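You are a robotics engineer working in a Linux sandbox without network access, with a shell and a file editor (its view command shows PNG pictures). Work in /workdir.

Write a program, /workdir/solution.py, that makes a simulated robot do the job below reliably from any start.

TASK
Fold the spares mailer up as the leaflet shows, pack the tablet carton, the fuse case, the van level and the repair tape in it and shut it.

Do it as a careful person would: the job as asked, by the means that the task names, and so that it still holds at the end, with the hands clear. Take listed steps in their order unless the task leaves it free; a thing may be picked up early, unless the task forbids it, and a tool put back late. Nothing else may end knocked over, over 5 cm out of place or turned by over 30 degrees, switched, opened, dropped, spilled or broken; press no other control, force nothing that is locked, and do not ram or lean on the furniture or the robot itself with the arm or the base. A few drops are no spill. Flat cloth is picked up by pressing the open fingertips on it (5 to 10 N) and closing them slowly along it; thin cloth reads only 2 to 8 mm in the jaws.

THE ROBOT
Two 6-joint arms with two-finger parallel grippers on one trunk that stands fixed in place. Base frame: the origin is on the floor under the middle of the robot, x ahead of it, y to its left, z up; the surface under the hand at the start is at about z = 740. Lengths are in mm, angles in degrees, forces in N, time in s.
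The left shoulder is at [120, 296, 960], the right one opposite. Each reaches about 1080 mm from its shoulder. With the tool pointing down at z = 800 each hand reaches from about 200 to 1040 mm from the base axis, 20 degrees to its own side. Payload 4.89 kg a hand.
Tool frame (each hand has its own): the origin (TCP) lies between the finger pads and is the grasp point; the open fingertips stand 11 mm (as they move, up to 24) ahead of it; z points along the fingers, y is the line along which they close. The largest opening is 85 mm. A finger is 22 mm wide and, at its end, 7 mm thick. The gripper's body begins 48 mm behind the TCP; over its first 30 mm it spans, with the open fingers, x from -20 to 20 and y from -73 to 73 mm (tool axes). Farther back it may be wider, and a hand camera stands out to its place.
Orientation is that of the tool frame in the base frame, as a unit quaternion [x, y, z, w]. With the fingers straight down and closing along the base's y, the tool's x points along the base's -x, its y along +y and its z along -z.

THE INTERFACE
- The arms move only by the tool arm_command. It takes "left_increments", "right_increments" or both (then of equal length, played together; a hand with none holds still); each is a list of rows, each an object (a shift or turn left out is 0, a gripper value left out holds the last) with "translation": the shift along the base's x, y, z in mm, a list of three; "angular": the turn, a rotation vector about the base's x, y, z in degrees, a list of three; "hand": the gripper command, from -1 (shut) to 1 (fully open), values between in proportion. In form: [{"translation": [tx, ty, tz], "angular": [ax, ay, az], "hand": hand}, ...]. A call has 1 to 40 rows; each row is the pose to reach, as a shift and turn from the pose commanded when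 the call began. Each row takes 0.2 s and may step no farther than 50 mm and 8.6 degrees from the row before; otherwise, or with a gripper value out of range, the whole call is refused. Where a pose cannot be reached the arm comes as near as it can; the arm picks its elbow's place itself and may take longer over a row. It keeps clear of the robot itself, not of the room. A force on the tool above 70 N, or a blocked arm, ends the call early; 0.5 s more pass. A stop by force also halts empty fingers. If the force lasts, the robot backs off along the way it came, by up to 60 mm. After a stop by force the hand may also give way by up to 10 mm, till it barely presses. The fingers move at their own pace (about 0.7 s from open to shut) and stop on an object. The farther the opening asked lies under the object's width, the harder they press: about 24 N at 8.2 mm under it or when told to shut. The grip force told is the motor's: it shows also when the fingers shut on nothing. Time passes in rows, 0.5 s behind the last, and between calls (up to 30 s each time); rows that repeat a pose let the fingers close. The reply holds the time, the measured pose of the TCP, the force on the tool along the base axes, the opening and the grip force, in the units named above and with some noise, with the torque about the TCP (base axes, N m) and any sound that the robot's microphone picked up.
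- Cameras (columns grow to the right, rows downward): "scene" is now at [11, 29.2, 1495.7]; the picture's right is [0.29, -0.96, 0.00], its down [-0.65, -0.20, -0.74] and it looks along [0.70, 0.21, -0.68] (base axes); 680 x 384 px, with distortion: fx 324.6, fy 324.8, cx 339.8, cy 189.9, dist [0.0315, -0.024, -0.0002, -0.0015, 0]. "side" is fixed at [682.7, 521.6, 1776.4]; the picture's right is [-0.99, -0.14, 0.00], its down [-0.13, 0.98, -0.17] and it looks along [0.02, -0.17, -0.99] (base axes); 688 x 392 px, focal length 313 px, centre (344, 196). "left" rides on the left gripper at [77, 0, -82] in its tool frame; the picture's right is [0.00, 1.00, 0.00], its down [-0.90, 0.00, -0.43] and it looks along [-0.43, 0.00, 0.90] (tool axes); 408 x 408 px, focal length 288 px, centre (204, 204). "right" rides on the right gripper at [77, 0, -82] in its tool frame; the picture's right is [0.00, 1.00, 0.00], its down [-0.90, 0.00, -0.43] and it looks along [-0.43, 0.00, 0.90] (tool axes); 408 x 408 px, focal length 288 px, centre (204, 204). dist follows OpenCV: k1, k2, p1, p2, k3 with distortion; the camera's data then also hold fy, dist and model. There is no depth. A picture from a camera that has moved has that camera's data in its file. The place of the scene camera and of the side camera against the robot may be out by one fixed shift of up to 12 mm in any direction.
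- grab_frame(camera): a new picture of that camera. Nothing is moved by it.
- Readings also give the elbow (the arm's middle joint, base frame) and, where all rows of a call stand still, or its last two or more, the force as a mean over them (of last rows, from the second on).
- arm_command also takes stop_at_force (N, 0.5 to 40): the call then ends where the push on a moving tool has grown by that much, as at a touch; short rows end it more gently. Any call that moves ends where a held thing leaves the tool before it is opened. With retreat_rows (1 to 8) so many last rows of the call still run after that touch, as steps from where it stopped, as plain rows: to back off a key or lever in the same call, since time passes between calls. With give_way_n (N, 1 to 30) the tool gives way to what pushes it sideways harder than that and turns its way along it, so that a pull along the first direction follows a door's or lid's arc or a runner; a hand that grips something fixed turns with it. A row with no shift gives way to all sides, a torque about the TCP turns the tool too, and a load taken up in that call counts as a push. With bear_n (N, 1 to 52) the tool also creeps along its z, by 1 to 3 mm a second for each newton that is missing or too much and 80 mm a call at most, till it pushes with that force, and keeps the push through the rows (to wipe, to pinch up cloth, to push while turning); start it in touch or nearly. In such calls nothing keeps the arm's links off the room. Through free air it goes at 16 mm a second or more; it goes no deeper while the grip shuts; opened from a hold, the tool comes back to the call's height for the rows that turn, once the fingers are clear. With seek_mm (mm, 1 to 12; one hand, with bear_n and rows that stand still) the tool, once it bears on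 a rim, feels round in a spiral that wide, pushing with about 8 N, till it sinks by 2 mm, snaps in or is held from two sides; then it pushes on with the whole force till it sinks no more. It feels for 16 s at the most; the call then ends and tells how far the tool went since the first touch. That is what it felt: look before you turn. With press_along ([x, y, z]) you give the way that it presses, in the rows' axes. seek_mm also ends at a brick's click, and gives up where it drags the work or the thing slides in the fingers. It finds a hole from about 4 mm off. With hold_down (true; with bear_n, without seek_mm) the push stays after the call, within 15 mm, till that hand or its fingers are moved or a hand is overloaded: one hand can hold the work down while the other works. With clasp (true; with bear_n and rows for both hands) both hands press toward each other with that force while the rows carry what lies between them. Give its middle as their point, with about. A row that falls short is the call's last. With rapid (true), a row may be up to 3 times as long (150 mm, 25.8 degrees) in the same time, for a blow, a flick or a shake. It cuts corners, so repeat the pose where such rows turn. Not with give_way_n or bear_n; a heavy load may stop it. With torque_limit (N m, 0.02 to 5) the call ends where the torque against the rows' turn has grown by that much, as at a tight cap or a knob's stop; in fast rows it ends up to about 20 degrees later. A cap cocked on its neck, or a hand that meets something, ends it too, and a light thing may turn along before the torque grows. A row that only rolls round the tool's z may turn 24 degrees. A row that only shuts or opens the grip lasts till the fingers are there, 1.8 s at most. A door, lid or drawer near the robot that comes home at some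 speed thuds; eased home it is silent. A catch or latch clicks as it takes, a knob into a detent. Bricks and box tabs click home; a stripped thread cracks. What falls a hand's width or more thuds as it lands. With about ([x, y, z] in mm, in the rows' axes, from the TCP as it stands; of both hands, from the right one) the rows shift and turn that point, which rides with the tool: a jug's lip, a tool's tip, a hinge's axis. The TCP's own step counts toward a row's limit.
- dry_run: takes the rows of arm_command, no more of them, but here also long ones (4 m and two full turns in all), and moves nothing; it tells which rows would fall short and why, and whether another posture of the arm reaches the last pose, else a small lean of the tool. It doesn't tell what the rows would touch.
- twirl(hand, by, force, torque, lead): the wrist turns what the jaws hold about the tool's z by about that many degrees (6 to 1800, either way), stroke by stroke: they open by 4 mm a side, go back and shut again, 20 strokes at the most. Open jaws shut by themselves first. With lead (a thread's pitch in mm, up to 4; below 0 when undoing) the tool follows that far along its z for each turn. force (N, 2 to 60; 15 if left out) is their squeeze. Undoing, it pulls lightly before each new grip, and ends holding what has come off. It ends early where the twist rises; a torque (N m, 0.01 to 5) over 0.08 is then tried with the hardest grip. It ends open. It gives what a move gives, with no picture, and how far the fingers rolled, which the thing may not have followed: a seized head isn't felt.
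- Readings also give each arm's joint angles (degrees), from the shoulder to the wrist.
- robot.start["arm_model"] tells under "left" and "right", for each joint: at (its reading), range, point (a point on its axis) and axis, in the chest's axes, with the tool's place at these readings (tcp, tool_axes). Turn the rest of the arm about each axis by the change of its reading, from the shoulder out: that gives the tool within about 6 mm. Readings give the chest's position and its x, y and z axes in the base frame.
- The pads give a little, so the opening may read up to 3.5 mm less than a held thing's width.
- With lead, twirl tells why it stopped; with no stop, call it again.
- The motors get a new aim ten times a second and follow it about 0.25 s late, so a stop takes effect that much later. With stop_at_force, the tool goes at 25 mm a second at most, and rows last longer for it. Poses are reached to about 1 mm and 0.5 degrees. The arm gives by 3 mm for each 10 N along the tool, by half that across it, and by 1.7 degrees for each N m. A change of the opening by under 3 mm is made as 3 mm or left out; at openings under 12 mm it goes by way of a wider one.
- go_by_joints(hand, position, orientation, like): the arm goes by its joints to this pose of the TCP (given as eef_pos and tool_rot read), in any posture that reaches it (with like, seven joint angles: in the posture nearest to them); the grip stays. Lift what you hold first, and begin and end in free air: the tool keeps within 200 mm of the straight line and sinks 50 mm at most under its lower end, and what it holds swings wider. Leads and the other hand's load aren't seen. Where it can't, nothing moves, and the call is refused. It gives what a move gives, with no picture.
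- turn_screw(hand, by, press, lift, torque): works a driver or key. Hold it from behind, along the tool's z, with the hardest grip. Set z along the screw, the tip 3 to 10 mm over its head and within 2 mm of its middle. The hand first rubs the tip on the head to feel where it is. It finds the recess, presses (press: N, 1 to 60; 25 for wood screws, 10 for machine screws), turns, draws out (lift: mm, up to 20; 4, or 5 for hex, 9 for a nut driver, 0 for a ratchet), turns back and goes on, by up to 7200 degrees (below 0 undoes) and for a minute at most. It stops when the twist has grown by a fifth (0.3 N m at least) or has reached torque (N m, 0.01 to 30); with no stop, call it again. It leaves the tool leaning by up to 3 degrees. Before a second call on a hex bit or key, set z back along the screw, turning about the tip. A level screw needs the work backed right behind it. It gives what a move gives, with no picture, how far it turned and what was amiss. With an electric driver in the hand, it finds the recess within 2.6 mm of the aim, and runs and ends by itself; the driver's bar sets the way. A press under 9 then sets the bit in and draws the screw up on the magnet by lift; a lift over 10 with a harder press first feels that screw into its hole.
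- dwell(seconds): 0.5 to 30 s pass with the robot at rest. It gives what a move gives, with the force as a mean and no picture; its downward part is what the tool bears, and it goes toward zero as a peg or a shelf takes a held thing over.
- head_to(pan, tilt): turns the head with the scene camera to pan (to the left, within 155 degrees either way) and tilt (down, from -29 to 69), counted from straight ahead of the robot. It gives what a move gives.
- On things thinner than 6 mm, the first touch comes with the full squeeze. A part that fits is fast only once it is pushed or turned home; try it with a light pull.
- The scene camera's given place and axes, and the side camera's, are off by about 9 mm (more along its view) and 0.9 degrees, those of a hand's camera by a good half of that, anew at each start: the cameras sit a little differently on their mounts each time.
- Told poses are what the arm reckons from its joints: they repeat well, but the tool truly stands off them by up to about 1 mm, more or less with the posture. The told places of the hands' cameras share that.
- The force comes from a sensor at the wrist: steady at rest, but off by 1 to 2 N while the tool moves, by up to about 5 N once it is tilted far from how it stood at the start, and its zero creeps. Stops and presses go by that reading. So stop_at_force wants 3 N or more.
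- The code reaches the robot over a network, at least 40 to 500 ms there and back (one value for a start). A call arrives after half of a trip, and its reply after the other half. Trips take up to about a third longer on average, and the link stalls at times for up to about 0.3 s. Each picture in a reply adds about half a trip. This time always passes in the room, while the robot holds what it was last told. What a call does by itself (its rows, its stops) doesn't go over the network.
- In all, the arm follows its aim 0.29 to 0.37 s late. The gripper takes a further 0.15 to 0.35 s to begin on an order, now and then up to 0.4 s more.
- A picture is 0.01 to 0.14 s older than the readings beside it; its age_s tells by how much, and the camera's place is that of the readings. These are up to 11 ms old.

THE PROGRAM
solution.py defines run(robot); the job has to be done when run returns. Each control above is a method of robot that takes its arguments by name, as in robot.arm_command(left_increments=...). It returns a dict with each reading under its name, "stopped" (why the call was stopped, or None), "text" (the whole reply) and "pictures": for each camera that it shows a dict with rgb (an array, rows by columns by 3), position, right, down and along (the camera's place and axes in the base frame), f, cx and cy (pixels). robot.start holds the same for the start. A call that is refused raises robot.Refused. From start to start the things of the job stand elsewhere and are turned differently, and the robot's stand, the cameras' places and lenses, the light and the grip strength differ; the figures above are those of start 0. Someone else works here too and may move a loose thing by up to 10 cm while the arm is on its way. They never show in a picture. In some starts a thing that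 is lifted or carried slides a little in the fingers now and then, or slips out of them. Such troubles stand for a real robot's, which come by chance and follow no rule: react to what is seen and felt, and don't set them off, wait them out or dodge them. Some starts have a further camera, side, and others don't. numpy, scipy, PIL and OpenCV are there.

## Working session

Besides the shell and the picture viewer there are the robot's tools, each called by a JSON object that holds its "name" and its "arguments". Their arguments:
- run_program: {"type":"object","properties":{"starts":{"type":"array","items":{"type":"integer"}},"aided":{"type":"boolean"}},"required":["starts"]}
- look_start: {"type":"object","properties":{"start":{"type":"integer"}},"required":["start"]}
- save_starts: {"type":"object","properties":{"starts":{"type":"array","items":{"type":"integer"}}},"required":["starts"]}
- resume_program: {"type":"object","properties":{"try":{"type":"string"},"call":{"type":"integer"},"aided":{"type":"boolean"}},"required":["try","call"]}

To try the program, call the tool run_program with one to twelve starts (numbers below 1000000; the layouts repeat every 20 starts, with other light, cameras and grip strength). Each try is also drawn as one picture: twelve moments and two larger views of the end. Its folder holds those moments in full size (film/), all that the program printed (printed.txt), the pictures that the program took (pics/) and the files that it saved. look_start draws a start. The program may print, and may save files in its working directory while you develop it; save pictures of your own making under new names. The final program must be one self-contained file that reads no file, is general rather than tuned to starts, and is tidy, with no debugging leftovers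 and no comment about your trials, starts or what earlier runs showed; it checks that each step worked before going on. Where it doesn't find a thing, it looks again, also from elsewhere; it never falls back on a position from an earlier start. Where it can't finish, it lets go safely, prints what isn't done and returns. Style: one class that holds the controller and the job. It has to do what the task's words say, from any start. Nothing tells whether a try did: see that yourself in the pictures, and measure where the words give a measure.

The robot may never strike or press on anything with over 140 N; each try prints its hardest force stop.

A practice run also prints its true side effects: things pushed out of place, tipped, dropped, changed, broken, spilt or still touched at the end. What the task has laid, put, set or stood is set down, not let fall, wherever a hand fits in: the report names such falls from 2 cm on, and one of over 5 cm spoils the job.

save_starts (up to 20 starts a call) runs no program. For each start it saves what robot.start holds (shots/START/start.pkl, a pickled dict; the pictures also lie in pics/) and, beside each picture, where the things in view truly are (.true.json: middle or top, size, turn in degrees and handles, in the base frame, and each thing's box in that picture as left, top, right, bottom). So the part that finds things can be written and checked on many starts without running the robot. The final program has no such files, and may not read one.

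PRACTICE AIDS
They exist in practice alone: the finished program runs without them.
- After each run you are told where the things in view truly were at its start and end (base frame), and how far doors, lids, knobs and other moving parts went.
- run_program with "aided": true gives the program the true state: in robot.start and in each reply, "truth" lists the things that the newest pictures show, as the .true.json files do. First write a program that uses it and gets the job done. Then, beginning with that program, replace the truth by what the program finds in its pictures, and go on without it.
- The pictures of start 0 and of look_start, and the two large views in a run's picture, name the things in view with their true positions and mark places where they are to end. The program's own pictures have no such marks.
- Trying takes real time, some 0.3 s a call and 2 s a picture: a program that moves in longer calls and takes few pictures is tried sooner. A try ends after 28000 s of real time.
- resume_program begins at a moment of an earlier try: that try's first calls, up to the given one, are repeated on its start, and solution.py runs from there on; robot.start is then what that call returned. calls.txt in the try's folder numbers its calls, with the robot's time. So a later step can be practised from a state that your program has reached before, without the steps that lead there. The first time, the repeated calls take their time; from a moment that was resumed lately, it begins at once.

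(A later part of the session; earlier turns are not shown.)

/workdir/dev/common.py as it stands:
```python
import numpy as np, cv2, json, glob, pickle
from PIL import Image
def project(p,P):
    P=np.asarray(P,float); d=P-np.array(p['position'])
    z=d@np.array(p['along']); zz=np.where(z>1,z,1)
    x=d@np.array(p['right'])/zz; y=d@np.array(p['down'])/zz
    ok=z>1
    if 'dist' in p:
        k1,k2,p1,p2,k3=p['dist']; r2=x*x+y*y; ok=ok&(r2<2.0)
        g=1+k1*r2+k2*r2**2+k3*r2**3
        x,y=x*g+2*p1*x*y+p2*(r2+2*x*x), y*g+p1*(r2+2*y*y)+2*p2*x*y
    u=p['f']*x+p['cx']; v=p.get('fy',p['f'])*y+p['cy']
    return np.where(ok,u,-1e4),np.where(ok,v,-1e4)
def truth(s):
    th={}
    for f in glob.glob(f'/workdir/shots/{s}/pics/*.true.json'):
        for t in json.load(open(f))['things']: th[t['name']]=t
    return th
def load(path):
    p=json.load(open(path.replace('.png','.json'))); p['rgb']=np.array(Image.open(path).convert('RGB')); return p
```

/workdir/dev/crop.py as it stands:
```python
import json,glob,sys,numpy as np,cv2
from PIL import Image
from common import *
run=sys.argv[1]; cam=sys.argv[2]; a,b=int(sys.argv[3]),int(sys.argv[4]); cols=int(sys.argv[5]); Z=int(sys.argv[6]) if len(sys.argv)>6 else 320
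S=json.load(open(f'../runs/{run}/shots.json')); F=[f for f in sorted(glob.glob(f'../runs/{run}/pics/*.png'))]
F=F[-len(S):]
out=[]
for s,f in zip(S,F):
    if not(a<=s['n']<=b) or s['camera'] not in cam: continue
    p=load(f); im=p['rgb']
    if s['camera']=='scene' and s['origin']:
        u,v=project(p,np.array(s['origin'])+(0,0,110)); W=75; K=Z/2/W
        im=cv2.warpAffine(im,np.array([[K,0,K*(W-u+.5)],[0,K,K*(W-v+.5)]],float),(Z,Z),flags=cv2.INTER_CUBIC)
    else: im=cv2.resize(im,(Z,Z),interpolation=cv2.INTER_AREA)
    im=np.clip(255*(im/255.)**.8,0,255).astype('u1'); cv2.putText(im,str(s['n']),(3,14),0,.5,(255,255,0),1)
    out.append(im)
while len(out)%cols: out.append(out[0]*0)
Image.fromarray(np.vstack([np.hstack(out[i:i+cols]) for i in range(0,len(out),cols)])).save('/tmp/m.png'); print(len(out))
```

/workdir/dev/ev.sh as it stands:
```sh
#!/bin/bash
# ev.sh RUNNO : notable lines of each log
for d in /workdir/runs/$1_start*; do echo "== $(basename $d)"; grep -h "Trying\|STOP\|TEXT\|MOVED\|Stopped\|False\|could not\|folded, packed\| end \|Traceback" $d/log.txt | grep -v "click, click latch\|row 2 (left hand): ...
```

{"name": "run_program", "arguments": {"starts": [114,109,119,110,113,102,112,100], "aided": true}}

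```text
start 114: the program ran to its end; ended at 357 s after 182 calls; force stops 0; side effects: none; picture: runs/032_start114/film.png
truly, at the start (base frame, mm): spares mailer middle [834.0, 398.0, 741.0], turned 124.0 degrees; tablet carton middle [951.0, 621.0, 749.0], turned -82.0 degrees; spares mailer inside top [831.0, 396.0, 743.0], turned 124.0 degrees; fuse case middle [1100.0, 469.0, 749.0], turned 57.0 degrees; van level middle [649.0, 77.0, 748.0], turned -46.0 degrees; repair tape middle [755.0, 73.0, 749.0], turned -153.0 degrees; spares mailer right lid wing middle [632.0, 392.0, 741.0], turned to 0.0 degrees (shut 90.0, open 0.0); spares mailer right back ear middle [697.0, 450.0, 741.0], turned to 0.0 degrees (shut 90.0, open 0.0); spares mailer right inner wall middle [727.0, 557.0, 741.0], turned to -0.0 degrees (shut 90.0, open 0.0); spares mailer right wall top middle [744.0, 530.0, 741.0], turned to -0.0 degrees (shut 90.0, open 0.0); spares mailer right outer wall middle [763.0, 504.0, 741.0], turned to -0.0 degrees (shut 90.0, open 0.0); spares mailer lid middle [694.0, 303.0, 741.0], turned to -0.0 degrees (shut 90.0, open 0.0); spares mailer tuck flap middle [628.0, 258.0, 741.0], turned to -0.0 degrees (shut 90.0, open 0.0); spares mailer back wall middle [763.0, 350.0, 741.0], turned to -0.0 degrees (shut 90.0, open 0.0); spares mailer right front ear middle [837.0, 545.0, 741.0], turned to -0.0 degrees (shut 90.0, open 0.0); spares mailer left lid wing middle [754.0, 213.0, 741.0], turned to 0.0 degrees (shut 90.0, open 0.0)
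truly, at the end (base frame, mm): spares mailer middle [519.0, 50.0, 742.0], turned -90.0 degrees; tablet carton middle [700.0, -211.0, 749.0], turned 135.0 degrees; spares mailer inside top [523.0, 50.0, 743.0], turned -90.0 degrees; fuse case middle [1155.0, 485.0, 749.0], turned 55.0 degrees; van level middle [821.0, -179.0, 748.0], turned 17.0 degrees; repair tape middle [792.0, -289.0, 749.0], turned -179.0 degrees; spares mailer right inner wall middle [520.0, -142.0, 742.0], turned to -0.0 degrees (shut 90.0, open 0.0); spares mailer right wall top middle [519.0, -110.0, 742.0], turned to -0.0 degrees (shut 90.0, open 0.0); spares mailer right front ear middle [485.0, -43.0, 772.0], turned to 93.1 degrees (shut 90.0, open 0.0); spares mailer right outer wall middle [519.0, -77.0, 742.0], turned to 0.0 degrees (shut 90.0, open 0.0)
truly, parts that move: spares mailer right lid wing turns from 90 (shut) to 0 (open) degrees: 0 at the start, 0 to 0 on the way, 0 at the end; spares mailer right back ear turns from 90 (shut) to 0 (open) degrees: 0 at the start, 0 to 0.3 on the way, 0.3 at the end; spares mailer right inner wall turns from 90 (shut) to 0 (open) degrees: -0 at the start, -0 to -0 on the way, -0 at the end; spares mailer right wall top turns from 90 (shut) to 0 (open) degrees: -0 at the start, -0 to -0 on the way, -0 at the end; spares mailer right outer wall turns from 90 (shut) to 0 (open) degrees: -0 at the start, -0 to -0 on the way, 0 at the end; spares mailer lid turns from 90 (shut) to 0 (open) degrees: -0 at the start, -0 to 0.1 on the way, -0 at the end; spares mailer tuck flap turns from 90 (shut) to 0 (open) degrees: -0 at the start, -0 to -0 on the way, -0 at the end; spares mailer back wall turns from 90 (shut) to 0 (open) degrees: -0 at the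 start, -0 to 4.1 on the way, 0.1 at the end

start 109: the program ran to its end; ended at 863 s after 402 calls; force stops 0; side effects: none; picture: runs/032_start109/film.png
truly, at the start (base frame, mm): spares mailer middle [775.0, 133.0, 741.0], turned 156.0 degrees; tablet carton middle [1004.0, 180.0, 749.0], turned -24.0 degrees; spares mailer inside top [773.0, 129.0, 743.0], turned 156.0 degrees; fuse case middle [1061.0, -79.0, 749.0], turned -175.0 degrees; van level middle [503.0, 43.0, 748.0], turned 131.0 degrees; repair tape middle [486.0, -49.0, 749.0], turned 37.0 degrees; spares mailer tuck flap middle [673.0, -95.0, 741.0], turned to -0.0 degrees (shut 90.0, open 0.0); spares mailer right lid wing middle [606.0, 21.0, 741.0], turned to 0.0 degrees (shut 90.0, open 0.0); spares mailer right front ear middle [699.0, 259.0, 741.0], turned to -0.0 degrees (shut 90.0, open 0.0); spares mailer right inner wall middle [599.0, 211.0, 741.0], turned to 0.0 degrees (shut 90.0, open 0.0); spares mailer right wall top middle [628.0, 198.0, 741.0], turned to 0.0 degrees (shut 90.0, open 0.0); spares mailer right outer wall middle [658.0, 185.0, 741.0], turned to -0.0 degrees (shut 90.0, open 0.0); spares mailer lid middle [706.0, -22.0, 741.0], turned to -0.0 degrees (shut 90.0, open 0.0); spares mailer right back ear middle [631.0, 105.0, 741.0], turned to 0.0 degrees (shut 90.0, open 0.0); spares mailer front wall middle [809.0, 211.0, 741.0], turned to 0.0 degrees (shut 90.0, open 0.0); spares mailer left lid wing middle [804.0, -67.0, 741.0], turned to 0.0 degrees (shut 90.0, open 0.0)
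truly, at the end (base frame, mm): spares mailer middle [520.0, 89.0, 741.0], turned -91.0 degrees; tablet carton middle [531.0, 122.0, 752.0], turned 179.0 degrees; spares mailer inside top [524.0, 89.0, 743.0], turned -91.0 degrees; fuse case middle [530.0, 58.0, 752.0], turned 179.0 degrees; van level middle [534.0, 120.0, 770.0], turned -1.0 degrees; repair tape middle [531.0, 54.0, 770.0], turned -15.0 degrees; spares mailer right wall top middle [519.0, -6.0, 800.0], turned to 80.7 degrees (shut 90.0, open 0.0); spares mailer right front ear middle [487.0, -6.0, 770.0], turned to 89.5 degrees (shut 90.0, open 0.0); spares mailer right outer wall middle [519.0, -10.0, 771.0], turned to 89.6 degrees (shut 90.0, open 0.0); spares mailer right inner wall middle [519.0, -3.0, 772.0], turned to 98.5 degrees (shut 90.0, open 0.0); spares mailer right lid wing middle [519.0, 3.0, 776.0], turned to 92.1 degrees (shut 90.0, open 0.0)
truly, parts that move: spares mailer tuck flap turns from 90 (shut) to 0 (open) degrees: -0 at the start, -0 to 110.2 on the way, 88.3 at the end; spares mailer right lid wing turns from 90 (shut) to 0 (open) degrees: 0 at the start, 0 to 158.4 on the way, 92.1 at the end; spares mailer right front ear turns from 90 (shut) to 0 (open) degrees: -0 at the start, -8.4 to 162.3 on the way, 89.5 at the end; spares mailer right inner wall turns from 90 (shut) to 0 (open) degrees: 0 at the start, 0 to 110.3 on the way, 98.5 at the end; spares mailer right wall top turns from 90 (shut) to 0 (open) degrees: 0 at the start, 0 to 94.2 on the way, 80.7 at the end; spares mailer right outer wall turns from 90 (shut) to 0 (open) degrees: -0 at the start, -0 to 90.3 on the way, 89.6 at the end; spares mailer lid turns from 90 (shut) to 0 (open) degrees: -0 at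 the start, -0.8 to 91.3 on the way, 91.2 at the end; spares mailer right back ear turns from 90 (shut) to 0 (open) degrees: 0 at the start, 0 to 157.2 on the way, 89.5 at the end

start 119: the program ran to its end; ended at 952 s after 407 calls; force stops 0; side effects: none; picture: runs/032_start119/film.png
truly, at the start (base frame, mm): spares mailer middle [714.0, 356.0, 741.0], turned -106.0 degrees; tablet carton middle [1063.0, 534.0, 749.0], turned -140.0 degrees; spares mailer inside top [718.0, 355.0, 743.0], turned -106.0 degrees; fuse case middle [1020.0, 415.0, 749.0], turned -99.0 degrees; van level middle [682.0, 41.0, 748.0], turned -113.0 degrees; repair tape middle [790.0, 48.0, 749.0], turned -45.0 degrees; spares mailer front wall middle [632.0, 379.0, 741.0], turned to 0.0 degrees (shut 90.0, open 0.0); spares mailer left front ear middle [666.0, 494.0, 741.0], turned to -0.0 degrees (shut 90.0, open 0.0); spares mailer right inner wall middle [662.0, 171.0, 741.0], turned to 0.0 degrees (shut 90.0, open 0.0); spares mailer right wall top middle [670.0, 202.0, 741.0], turned to 0.0 degrees (shut 90.0, open 0.0); spares mailer right front ear middle [600.0, 263.0, 741.0], turned to -0.0 degrees (shut 90.0, open 0.0); spares mailer right outer wall middle [679.0, 233.0, 741.0], turned to -0.0 degrees (shut 90.0, open 0.0); spares mailer left outer wall middle [749.0, 478.0, 741.0], turned to -0.0 degrees (shut 90.0, open 0.0); spares mailer left wall top middle [758.0, 510.0, 741.0], turned to 0.0 degrees (shut 90.0, open 0.0); spares mailer right back ear middle [762.0, 218.0, 741.0], turned to 0.0 degrees (shut 90.0, open 0.0); spares mailer left inner wall middle [766.0, 540.0, 741.0], turned to 0.0 degrees (shut 90.0, open 0.0)
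truly, at the end (base frame, mm): spares mailer middle [504.0, 63.0, 741.0], turned -89.0 degrees; tablet carton middle [509.0, 95.0, 752.0], turned -180.0 degrees; spares mailer inside top [508.0, 63.0, 743.0], turned -89.0 degrees; fuse case middle [510.0, 32.0, 752.0], turned -179.0 degrees; van level middle [512.0, 97.0, 770.0], turned -179.0 degrees; repair tape middle [511.0, 32.0, 770.0], turned -75.0 degrees; spares mailer right wall top middle [505.0, -32.0, 800.0], turned to 81.0 degrees (shut 90.0, open 0.0); spares mailer right front ear middle [473.0, -33.0, 770.0], turned to 89.5 degrees (shut 90.0, open 0.0); spares mailer right outer wall middle [506.0, -36.0, 771.0], turned to 89.6 degrees (shut 90.0, open 0.0); spares mailer right inner wall middle [505.0, -29.0, 772.0], turned to 98.2 degrees (shut 90.0, open 0.0); spares mailer right lid wing middle [506.0, -23.0, 776.0], turned to 92.2 degrees (shut 90.0, open 0.0); spares mailer right back ear middle [536.0, -32.0, 769.0], turned to 89.5 degrees (shut 90.0, open 0.0)
truly, parts that move: spares mailer front wall turns from 90 (shut) to 0 (open) degrees: 0 at the start, 0 to 139.6 on the way, 89.2 at the end; spares mailer left front ear turns from 90 (shut) to 0 (open) degrees: -0 at the start, -6.7 to 164.9 on the way, 89.5 at the end; spares mailer right inner wall turns from 90 (shut) to 0 (open) degrees: 0 at the start, 0 to 109.7 on the way, 98.2 at the end; spares mailer right wall top turns from 90 (shut) to 0 (open) degrees: 0 at the start, 0 to 89.2 on the way, 81 at the end; spares mailer right front ear turns from 90 (shut) to 0 (open) degrees: -0 at the start, -6.7 to 164.3 on the way, 89.5 at the end; spares mailer right outer wall turns from 90 (shut) to 0 (open) degrees: -0 at the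 start, -0 to 90.3 on the way, 89.6 at the end; spares mailer left outer wall turns from 90 (shut) to 0 (open) degrees: -0 at the start, -0 to 90.4 on the way, 89.6 at the end; spares mailer left wall top turns from 90 (shut) to 0 (open) degrees: 0 at the start, 0 to 98.9 on the way, 82.5 at the end

start 110: the program ran to its end; ended at 872 s after 419 calls; force stops 0; side effects: none; picture: runs/032_start110/film.png
truly, at the start (base frame, mm): spares mailer middle [780.0, 334.0, 741.0], turned -106.0 degrees; tablet carton middle [1077.0, 455.0, 749.0], turned 84.0 degrees; spares mailer inside top [784.0, 333.0, 743.0], turned -106.0 degrees; fuse case middle [995.0, 548.0, 749.0], turned 28.0 degrees; van level middle [706.0, 51.0, 748.0], turned -101.0 degrees; repair tape middle [844.0, 97.0, 749.0], turned 54.0 degrees; spares mailer right inner wall middle [727.0, 150.0, 741.0], turned to 0.0 degrees (shut 90.0, open 0.0); spares mailer right wall top middle [736.0, 180.0, 741.0], turned to 0.0 degrees (shut 90.0, open 0.0); spares mailer right front ear middle [666.0, 242.0, 741.0], turned to -0.0 degrees (shut 90.0, open 0.0); spares mailer right outer wall middle [745.0, 211.0, 741.0], turned to -0.0 degrees (shut 90.0, open 0.0); spares mailer left front ear middle [732.0, 472.0, 741.0], turned to -0.0 degrees (shut 90.0, open 0.0); spares mailer front wall middle [698.0, 357.0, 741.0], turned to 0.0 degrees (shut 90.0, open 0.0); spares mailer right back ear middle [828.0, 195.0, 741.0], turned to 0.0 degrees (shut 90.0, open 0.0); spares mailer left outer wall middle [815.0, 456.0, 741.0], turned to -0.0 degrees (shut 90.0, open 0.0); spares mailer left wall top middle [824.0, 487.0, 741.0], turned to 0.0 degrees (shut 90.0,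 open 0.0); spares mailer left inner wall middle [833.0, 518.0, 741.0], turned to 0.0 degrees (shut 90.0, open 0.0)
truly, at the end (base frame, mm): spares mailer middle [500.0, 36.0, 741.0], turned -90.0 degrees; tablet carton middle [506.0, 69.0, 752.0], turned 0.0 degrees; spares mailer inside top [504.0, 36.0, 743.0], turned -90.0 degrees; fuse case middle [510.0, 3.0, 752.0], turned 0.0 degrees; van level middle [509.0, 67.0, 770.0], turned -179.0 degrees; repair tape middle [508.0, 2.0, 770.0], turned 21.0 degrees; spares mailer right wall top middle [501.0, -59.0, 800.0], turned to 80.5 degrees (shut 90.0, open 0.0); spares mailer right front ear middle [469.0, -59.0, 770.0], turned to 89.5 degrees (shut 90.0, open 0.0); spares mailer right outer wall middle [501.0, -62.0, 771.0], turned to 89.6 degrees (shut 90.0, open 0.0); spares mailer right inner wall middle [501.0, -55.0, 772.0], turned to 98.7 degrees (shut 90.0, open 0.0); spares mailer right lid wing middle [501.0, -51.0, 776.0], turned to 89.8 degrees (shut 90.0, open 0.0); spares mailer right back ear middle [532.0, -59.0, 769.0], turned to 89.5 degrees (shut 90.0, open 0.0)
truly, parts that move: spares mailer right inner wall turns from 90 (shut) to 0 (open) degrees: 0 at the start, 0 to 109.6 on the way, 98.7 at the end; spares mailer right wall top turns from 90 (shut) to 0 (open) degrees: 0 at the start, 0 to 90.3 on the way, 80.5 at the end; spares mailer right front ear turns from 90 (shut) to 0 (open) degrees: -0 at the start, -6.5 to 160.8 on the way, 89.5 at the end; spares mailer right outer wall turns from 90 (shut) to 0 (open) degrees: -0 at the start, -0 to 90.3 on the way, 89.6 at the end; spares mailer left front ear turns from 90 (shut) to 0 (open) degrees: -0 at the start, -6.5 to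 162.2 on the way, 89.5 at the end; spares mailer front wall turns from 90 (shut) to 0 (open) degrees: 0 at the start, 0 to 139.1 on the way, 89.2 at the end; spares mailer right back ear turns from 90 (shut) to 0 (open) degrees: 0 at the start, 0 to 159.1 on the way, 89.5 at the end; spares mailer left outer wall turns from 90 (shut) to 0 (open) degrees: -0 at the start, -0 to 90.2 on the way, 89.6 at the end

start 113: the program ran to its end; ended at 759 s after 392 calls; force stops 0; side effects: none; picture: runs/032_start113/film.png
truly, at the start (base frame, mm): spares mailer middle [715.0, 395.0, 741.0], turned -129.0 degrees; tablet carton middle [1043.0, 483.0, 749.0], turned 106.0 degrees; spares mailer inside top [719.0, 393.0, 743.0], turned -129.0 degrees; fuse case middle [1078.0, 326.0, 749.0], turned 37.0 degrees; van level middle [488.0, 84.0, 748.0], turned 152.0 degrees; repair tape middle [719.0, 77.0, 749.0], turned 112.0 degrees; spares mailer front wall middle [649.0, 449.0, 741.0], turned to 0.0 degrees (shut 90.0, open 0.0); spares mailer right front ear middle [575.0, 355.0, 741.0], turned to -0.0 degrees (shut 90.0, open 0.0); spares mailer right outer wall middle [635.0, 296.0, 741.0], turned to -0.0 degrees (shut 90.0, open 0.0); spares mailer left front ear middle [725.0, 541.0, 741.0], turned to -0.0 degrees (shut 90.0, open 0.0); spares mailer right wall top middle [615.0, 271.0, 741.0], turned to 0.0 degrees (shut 90.0, open 0.0); spares mailer right inner wall middle [595.0, 246.0, 741.0], turned to 0.0 degrees (shut 90.0, open 0.0); spares mailer left outer wall middle [795.0, 494.0, 741.0], turned to -0.0 degrees (shut 90.0, open 0.0); spares mailer back wall middle [782.0, 341.0, 741.0], turned to -0.0 degrees (shut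 90.0, open 0.0); spares mailer right back ear middle [706.0, 249.0, 741.0], turned to 0.0 degrees (shut 90.0, open 0.0); spares mailer left wall top middle [816.0, 520.0, 741.0], turned to 0.0 degrees (shut 90.0, open 0.0)
truly, at the end (base frame, mm): spares mailer middle [501.0, 43.0, 741.0], turned -90.0 degrees; tablet carton middle [506.0, 75.0, 752.0], turned -179.0 degrees; spares mailer inside top [505.0, 43.0, 743.0], turned -90.0 degrees; fuse case middle [510.0, 9.0, 752.0], turned 0.0 degrees; van level middle [510.0, 73.0, 770.0], turned -179.0 degrees; repair tape middle [510.0, 8.0, 770.0], turned 76.0 degrees; spares mailer right wall top middle [501.0, -52.0, 800.0], turned to 80.6 degrees (shut 90.0, open 0.0); spares mailer right front ear middle [469.0, -52.0, 770.0], turned to 89.5 degrees (shut 90.0, open 0.0); spares mailer right outer wall middle [501.0, -55.0, 771.0], turned to 89.6 degrees (shut 90.0, open 0.0); spares mailer right inner wall middle [501.0, -48.0, 772.0], turned to 98.6 degrees (shut 90.0, open 0.0); spares mailer right lid wing middle [501.0, -44.0, 776.0], turned to 90.6 degrees (shut 90.0, open 0.0); spares mailer right back ear middle [532.0, -52.0, 769.0], turned to 89.5 degrees (shut 90.0, open 0.0)
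truly, parts that move: spares mailer front wall turns from 90 (shut) to 0 (open) degrees: 0 at the start, 0 to 139.8 on the way, 89.2 at the end; spares mailer right front ear turns from 90 (shut) to 0 (open) degrees: -0 at the start, -7.2 to 162.1 on the way, 89.5 at the end; spares mailer right outer wall turns from 90 (shut) to 0 (open) degrees: -0 at the start, -0 to 90.3 on the way, 89.6 at the end; spares mailer left front ear turns from 90 (shut) to 0 (open) degrees: -0 at the start, -7.2 to 164.4 on the way, 89.5 at the end; spares mailer right wall top turns from 90 (shut) to 0 (open) degrees: 0 at the start, 0 to 91.5 on the way, 80.6 at the end; spares mailer right inner wall turns from 90 (shut) to 0 (open) degrees: 0 at the start, 0 to 111 on the way, 98.6 at the end; spares mailer left outer wall turns from 90 (shut) to 0 (open) degrees: -0 at the start, -0 to 90.4 on the way, 89.6 at the end; spares mailer back wall turns from 90 (shut) to 0 (open) degrees: -0 at the start, -0 to 91.3 on the way, 91.2 at the end

start 102: the program ran to its end; ended at 860 s after 401 calls; force stops 0; side effects: none; picture: runs/032_start102/film.png
truly, at the start (base frame, mm): spares mailer middle [722.0, 390.0, 741.0], turned -141.0 degrees; tablet carton middle [1099.0, 363.0, 749.0], turned -91.0 degrees; spares mailer inside top [724.0, 387.0, 743.0], turned -141.0 degrees; fuse case middle [1061.0, 462.0, 749.0], turned 27.0 degrees; van level middle [583.0, 65.0, 748.0], turned 17.0 degrees; repair tape middle [775.0, 46.0, 749.0], turned -178.0 degrees; spares mailer right front ear middle [576.0, 379.0, 741.0], turned to -0.0 degrees (shut 90.0, open 0.0); spares mailer front wall middle [668.0, 456.0, 741.0], turned to 0.0 degrees (shut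 90.0, open 0.0); spares mailer right wall top middle [598.0, 288.0, 741.0], turned to 0.0 degrees (shut 90.0, open 0.0); spares mailer right inner wall middle [574.0, 268.0, 741.0], turned to 0.0 degrees (shut 90.0, open 0.0); spares mailer right outer wall middle [623.0, 309.0, 741.0], turned to -0.0 degrees (shut 90.0, open 0.0); spares mailer right lid wing middle [746.0, 189.0, 741.0], turned to 0.0 degrees (shut 90.0, open 0.0); spares mailer right back ear middle [683.0, 249.0, 741.0], turned to 0.0 degrees (shut 90.0, open 0.0); spares mailer left front ear middle [761.0, 531.0, 741.0], turned to -0.0 degrees (shut 90.0, open 0.0)
truly, at the end (base frame, mm): spares mailer middle [486.0, 74.0, 741.0], turned -90.0 degrees; tablet carton middle [492.0, 107.0, 752.0], turned 0.0 degrees; spares mailer inside top [490.0, 74.0, 743.0], turned -90.0 degrees; fuse case middle [496.0, 42.0, 752.0], turned 0.0 degrees; van level middle [496.0, 107.0, 770.0], turned -1.0 degrees; repair tape middle [496.0, 41.0, 770.0], turned 161.0 degrees; spares mailer right wall top middle [486.0, -21.0, 800.0], turned to 81.5 degrees (shut 90.0, open 0.0); spares mailer right front ear middle [454.0, -21.0, 770.0], turned to 89.5 degrees (shut 90.0, open 0.0); spares mailer right outer wall middle [486.0, -25.0, 771.0], turned to 89.6 degrees (shut 90.0, open 0.0); spares mailer right inner wall middle [486.0, -18.0, 772.0], turned to 97.7 degrees (shut 90.0, open 0.0); spares mailer right lid wing middle [487.0, -12.0, 776.0], turned to 94.3 degrees (shut 90.0, open 0.0); spares mailer right back ear middle [517.0, -21.0, 769.0], turned to 89.5 degrees (shut 90.0, open 0.0)
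truly, parts that move: spares mailer right front ear turns from 90 (shut) to 0 (open) degrees: -0 at the start, -6.7 to 163.6 on the way, 89.5 at the end; spares mailer front wall turns from 90 (shut) to 0 (open) degrees: 0 at the start, 0 to 139.6 on the way, 89.2 at the end; spares mailer right wall top turns from 90 (shut) to 0 (open) degrees: 0 at the start, 0 to 89.8 on the way, 81.5 at the end; spares mailer right inner wall turns from 90 (shut) to 0 (open) degrees: 0 at the start, 0 to 109.6 on the way, 97.7 at the end; spares mailer right outer wall turns from 90 (shut) to 0 (open) degrees: -0 at the start, -0 to 90.4 on the way, 89.6 at the end; spares mailer right lid wing turns from 90 (shut) to 0 (open) degrees: 0 at the start, 0 to 161.4 on the way, 94.3 at the end; spares mailer right back ear turns from 90 (shut) to 0 (open) degrees: 0 at the start, 0 to 157.8 on the way, 89.5 at the end; spares mailer left front ear turns from 90 (shut) to 0 (open) degrees: -0 at the start, -6.7 to 161.5 on the way, 89.5 at the end

start 112: the program ran to its end; ended at 843 s after 399 calls; force stops 0; side effects: none; picture: runs/032_start112/film.png
truly, at the start (base frame, mm): spares mailer middle [795.0, 247.0, 741.0], turned -140.0 degrees; tablet carton middle [1072.0, 454.0, 749.0], turned 25.0 degrees; spares mailer inside top [797.0, 244.0, 743.0], turned -140.0 degrees; fuse case middle [1083.0, 256.0, 749.0], turned 1.0 degrees; van level middle [727.0, -150.0, 748.0], turned -89.0 degrees; repair tape middle [923.0, -89.0, 749.0], turned 7.0 degrees; spares mailer right lid wing middle [821.0, 47.0, 741.0], turned to 0.0 degrees (shut 90.0, open 0.0); spares mailer right back ear middle [757.0, 106.0, 741.0], turned to 0.0 degrees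 (shut 90.0, open 0.0); spares mailer right inner wall middle [648.0, 124.0, 741.0], turned to 0.0 degrees (shut 90.0, open 0.0); spares mailer right front ear middle [649.0, 235.0, 741.0], turned to -0.0 degrees (shut 90.0, open 0.0); spares mailer front wall middle [740.0, 312.0, 741.0], turned to 0.0 degrees (shut 90.0, open 0.0); spares mailer right wall top middle [672.0, 144.0, 741.0], turned to 0.0 degrees (shut 90.0, open 0.0); spares mailer right outer wall middle [697.0, 165.0, 741.0], turned to -0.0 degrees (shut 90.0, open 0.0); spares mailer tuck flap middle [955.0, 56.0, 741.0], turned to -0.0 degrees (shut 90.0, open 0.0); spares mailer left front ear middle [832.0, 389.0, 741.0], turned to -0.0 degrees (shut 90.0, open 0.0); spares mailer lid middle [903.0, 117.0, 741.0], turned to -0.0 degrees (shut 90.0, open 0.0)
truly, at the end (base frame, mm): spares mailer middle [546.0, -71.0, 741.0], turned -89.0 degrees; tablet carton middle [551.0, -39.0, 752.0], turned 1.0 degrees; spares mailer inside top [550.0, -71.0, 743.0], turned -89.0 degrees; fuse case middle [554.0, -104.0, 752.0], turned 1.0 degrees; van level middle [556.0, -39.0, 770.0], turned -179.0 degrees; repair tape middle [554.0, -104.0, 770.0], turned -14.0 degrees; spares mailer right wall top middle [547.0, -166.0, 800.0], turned to 80.9 degrees (shut 90.0, open 0.0); spares mailer right front ear middle [515.0, -167.0, 769.0], turned to 89.5 degrees (shut 90.0, open 0.0); spares mailer right outer wall middle [547.0, -170.0, 771.0], turned to 89.6 degrees (shut 90.0, open 0.0); spares mailer right lid wing middle [548.0, -159.0, 776.0], turned to 89.0 degrees (shut 90.0, open 0.0); spares mailer right inner wall middle [547.0, -163.0, 772.0], turned to 98.3 degrees (shut 90.0, open 0.0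); spares mailer right back ear middle [578.0, -166.0, 769.0], turned to 89.5 degrees (shut 90.0, open 0.0); spares mailer lid middle [546.0, -71.0, 797.0], turned to 91.3 degrees (shut 90.0, open 0.0); spares mailer front wall middle [489.0, -72.0, 770.0], turned to 89.3 degrees (shut 90.0, open 0.0); spares mailer tuck flap middle [492.0, -72.0, 769.0], turned to 88.3 degrees (shut 90.0, open 0.0); spares mailer back wall middle [602.0, -70.0, 771.0], turned to 91.1 degrees (shut 90.0, open 0.0)
truly, parts that move: spares mailer right lid wing turns from 90 (shut) to 0 (open) degrees: 0 at the start, 0 to 157 on the way, 89 at the end; spares mailer right back ear turns from 90 (shut) to 0 (open) degrees: 0 at the start, 0 to 156.7 on the way, 89.5 at the end; spares mailer right inner wall turns from 90 (shut) to 0 (open) degrees: 0 at the start, 0 to 110 on the way, 98.3 at the end; spares mailer right front ear turns from 90 (shut) to 0 (open) degrees: -0 at the start, -7.5 to 163.8 on the way, 89.5 at the end; spares mailer front wall turns from 90 (shut) to 0 (open) degrees: 0 at the start, 0 to 140 on the way, 89.3 at the end; spares mailer right wall top turns from 90 (shut) to 0 (open) degrees: 0 at the start, 0 to 91.8 on the way, 80.9 at the end; spares mailer right outer wall turns from 90 (shut) to 0 (open) degrees: -0 at the start, -0 to 90.4 on the way, 89.6 at the end; spares mailer tuck flap turns from 90 (shut) to 0 (open) degrees: -0 at the start, -0 to 108.5 on the way, 88.3 at the end

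start 100: the program ran to its end; ended at 310 s after 161 calls; force stops 0; side effects: none; picture: runs/032_start100/film.png
truly, at the start (base frame, mm): spares mailer middle [752.0, 404.0, 741.0], turned -103.0 degrees; tablet carton middle [1111.0, 372.0, 749.0], turned -134.0 degrees; spares mailer inside top [756.0, 403.0, 743.0], turned -103.0 degrees; fuse case middle [925.0, 605.0, 749.0], turned 14.0 degrees; van level middle [775.0, 108.0, 748.0], turned 84.0 degrees; repair tape middle [590.0, 99.0, 749.0], turned 19.0 degrees; spares mailer front wall middle [669.0, 423.0, 741.0], turned to 0.0 degrees (shut 90.0, open 0.0); spares mailer left front ear middle [697.0, 540.0, 741.0], turned to -0.0 degrees (shut 90.0, open 0.0); spares mailer right front ear middle [642.0, 306.0, 741.0], turned to -0.0 degrees (shut 90.0, open 0.0); spares mailer left outer wall middle [781.0, 528.0, 741.0], turned to -0.0 degrees (shut 90.0, open 0.0); spares mailer right outer wall middle [722.0, 279.0, 741.0], turned to -0.0 degrees (shut 90.0, open 0.0); spares mailer left wall top middle [789.0, 559.0, 741.0], turned to 0.0 degrees (shut 90.0, open 0.0); spares mailer right wall top middle [715.0, 248.0, 741.0], turned to 0.0 degrees (shut 90.0, open 0.0); spares mailer left inner wall middle [796.0, 590.0, 741.0], turned to 0.0 degrees (shut 90.0, open 0.0); spares mailer right inner wall middle [707.0, 217.0, 741.0], turned to 0.0 degrees (shut 90.0, open 0.0); spares mailer back wall middle [835.0, 384.0, 741.0], turned to -0.0 degrees (shut 90.0, open 0.0)
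truly, at the end (base frame, mm): spares mailer middle [500.0, 31.0, 742.0], turned -90.0 degrees; tablet carton middle [1114.0, 373.0, 749.0], turned -139.0 degrees; spares mailer inside top [504.0, 31.0, 743.0], turned -90.0 degrees; fuse case middle [925.0, 605.0, 749.0], turned 14.0 degrees; van level middle [722.0, -199.0, 748.0], turned 19.0 degrees; repair tape middle [730.0, -300.0, 749.0], turned -15.0 degrees; spares mailer right inner wall middle [500.0, -161.0, 742.0], turned to -0.0 degrees (shut 90.0, open 0.0); spares mailer right wall top middle [500.0, -129.0, 742.0], turned to -0.0 degrees (shut 90.0, open 0.0); spares mailer right front ear middle [465.0, -63.0, 772.0], turned to 92.8 degrees (shut 90.0, open 0.0); spares mailer right outer wall middle [500.0, -96.0, 742.0], turned to 0.1 degrees (shut 90.0, open 0.0); spares mailer right back ear middle [584.0, -89.0, 742.0], turned to 0.1 degrees (shut 90.0, open 0.0)
truly, parts that move: spares mailer front wall turns from 90 (shut) to 0 (open) degrees: 0 at the start, 0 to 139.4 on the way, 83.2 at the end; spares mailer left front ear turns from 90 (shut) to 0 (open) degrees: -0 at the start, -6.7 to -0 on the way, -1.2 at the end; spares mailer right front ear turns from 90 (shut) to 0 (open) degrees: -0 at the start, -6.7 to 159.7 on the way, 92.8 at the end; spares mailer left outer wall turns from 90 (shut) to 0 (open) degrees: -0 at the start, -0 to 0.1 on the way, 0.1 at the end; spares mailer right outer wall turns from 90 (shut) to 0 (open) degrees: -0 at the start, -0 to 0.1 on the way, 0.1 at the end; spares mailer left wall top turns from 90 (shut) to 0 (open) degrees: 0 at the start, 0 to 0 on the way, 0 at the end; spares mailer right wall top turns from 90 (shut) to 0 (open) degrees: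 0 at the start, 0 to 0 on the way, -0 at the end; spares mailer left inner wall turns from 90 (shut) to 0 (open) degrees: 0 at the start, 0 to 0 on the way, 0 at the end
```

```bash
/workdir/dev/ev.sh 032
```

```text
== 032_start100
Trying again: the tablet carton was not gripped.
Trying again: the tablet carton was not gripped.
Stopped: the tablet carton was not gripped.  Not done: folding the mailer, packing it, shutting it.
161 t310 end off [-0.7 -1.2] 0.1 tilt 0 rfe=93  | L [0. 0. 0.] 80.4 R [ 0.  0. -0.] 85.3
== 032_start102
   MOVED 126 tablet carton [-52.   2.   0.]
The mailer is folded, packed and shut.
401 t859 end off [-1.  1.] -0.3 tilt 0 rw=94  | L [ 0.  0. -1.] 85.2 R [ 1.  1. -1.] 84.9
== 032_start109
The mailer is folded, packed and shut.
402 t863 end off [-1.4 -0.1] -0.8 tilt 0   | L [ 1.  0. -0.] 85.3 R [ 1.  1. -1.] 85.3
== 032_start110
   MOVED 152 tablet carton [-47.  -2.   0.]
   MOVED 293 van level [-47. -23.   0.]
   MOVED 294 van level [-37. -19.   0.]
296 t609 sight vl False [85.1 40.6] -1
   STOP 403 stopped in row 23 (right hand): the held thing left the tool shut_lid/shut
The mailer is folded, packed and shut.
419 t872 end off [-1.7 -3.4] -0.3 tilt 0   | L [0. 1. 1.] 84.9 R [-1. -0.  0.] 85.2
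== 032_start112
   STOP 347 stopped in row 39 (left hand): the held thing left the tool crease_wing/fold_wing
   STOP 367 stopped in row 39 (right hand): the held thing left the tool crease_wing/fold_wing
The mailer is folded, packed and shut.
399 t843 end off [-0.7  1.9] -0.6 tilt 0   | L [ 0.  0. -0.] 85.2 R [ 0.  2. -1.] 85.2
== 032_start113
The mailer is folded, packed and shut.
392 t759 end off [-1.1 -3.2] -0.2 tilt 0   | L [-1. -1.  0.] 85.2 R [-0.  1. -1.] 85.2
== 032_start114
   MOVED 165 fuse case [55. 16.  0.]
Trying again: the fuse case is out of reach.
Trying again: there is no way to move the fuse case.
Stopped: there is no way to move the fuse case.  Not done: folding the mailer, packing it, shutting it.
182 t356 end off [-2.4  0.3] -0.2 tilt 0 rfe=93  | L [-0. -1. -1.] 85.1 R [-0.  0. -0.] 84.7
== 032_start119
The mailer is folded, packed and shut.
407 t951 end off [ 1.2 -1.7] 0.6 tilt 0   | L [-0. -0. -1.] 85.1 R [ 2.  0. -0.] 85.1
```

```bash
cd /workdir/runs; tail -n 16 032_start100/log.txt | cut -c1-170; echo; tail -n 13 032_start114/log.txt | cut -c1-170; grep -h "draw_nearer\|pick\[" 03[12]*/log.txt | grep "'left'\|draw" | cut -c1-120 | awk '{print $3,$4,$5,$6, $(NF-7), $(NF-6),$(NF-5)}' | sort | uniq -c | sort -rn | head -5; cd ../dev; python3 crop.py 032_start100 "left" 130 160 3 400
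```

```text
112 t228 wait[4] off [-0.8 -1.2] 0.1 tilt 1 rfe=160  | L [-1.  1. -0.] 2.7 R [ 2. -0. -1.] 0.0
116 t234 track r True 0.20 moved 0 off [-0.7 -1.2] 0.1 tilt 1 rfe=93
      crease right front ear 82.0 true 92.8
123 t249 sight tc True [ 0.3 -0.5] -1
127 t255 sight tc True [-0.8 -1. ] 1
131 t262 pick['tablet carton', 'left']   | L [2. 0. 1.] 51.7 R [0. 1. 0.] 85.3
Trying again: the tablet carton was not gripped.
136 t269 sight tc True [ 0.6 -0.7] 0
140 t274 sight tc True [-1.  -1.3] 0
144 t282 pick['tablet carton', 'left']   | L [2. 0. 1.] 52.1 R [0. 0. 0.] 85.3
Trying again: the tablet carton was not gripped.
149 t289 sight tc True [ 1.  -0.7] 0
153 t294 sight tc True [-0.5 -1.2] 1
157 t302 pick['tablet carton', 'left']   | L [2. 1. 1.] 51.7 R [-0.  1.  0.] 85.3
Stopped: the tablet carton was not gripped.  Not done: folding the mailer, packing it, shutting it.
161 t310 end off [-0.7 -1.2] 0.1 tilt 0 rfe=93  | L [0. 0. 0.] 80.4 R [ 0.  0. -0.] 85.3

      crease right front ear 82.0 true 93.1
164 t333 sight fc True [ 0.1 -1.4] 0
   MOVED 165 fuse case [55. 16.  0.]
168 t338 sight fc True [ 2.1 -1.3] 0
168 t338 pick['fuse case', 'left']   | L [1. 0. 0.] 85.1 R [-0.  0. -0.] 84.7
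Trying again: the fuse case is out of reach.
173 t344 sight fc True [ 0.5 -1.2] -1
173 t344 draw_nearer['fuse case']   | L [ 0.  0. -1.] 85.1 R [-0.  0. -0.] 84.7
Trying again: there is no way to move the fuse case.
178 t349 sight fc True [ 0.5 -1. ] -1
178 t349 draw_nearer['fuse case']   | L [ 1. -0. -1.] 85.1 R [ 0. -0.  0.] 84.7
Stopped: there is no way to move the fuse case.  Not done: folding the mailer, packing it, shutting it.
182 t356 end off [-2.4  0.3] -0.2 tilt 0 rfe=93  | L [-0. -1. -1.] 85.1 R [-0.  0. -0.] 84.7
      6 draw_nearer['repair tape'] | L 1.] 84.8 R
      4 pick['tablet carton', 'left'] | -1.] 45.2 R
      4 draw_nearer['repair tape'] | L 0.] 84.8 R
      2 pick['tablet carton', 'left'] | -1.] 45.3 R
      1 pick['van level', 'left'] | 1. -0.] 43.9
6
```

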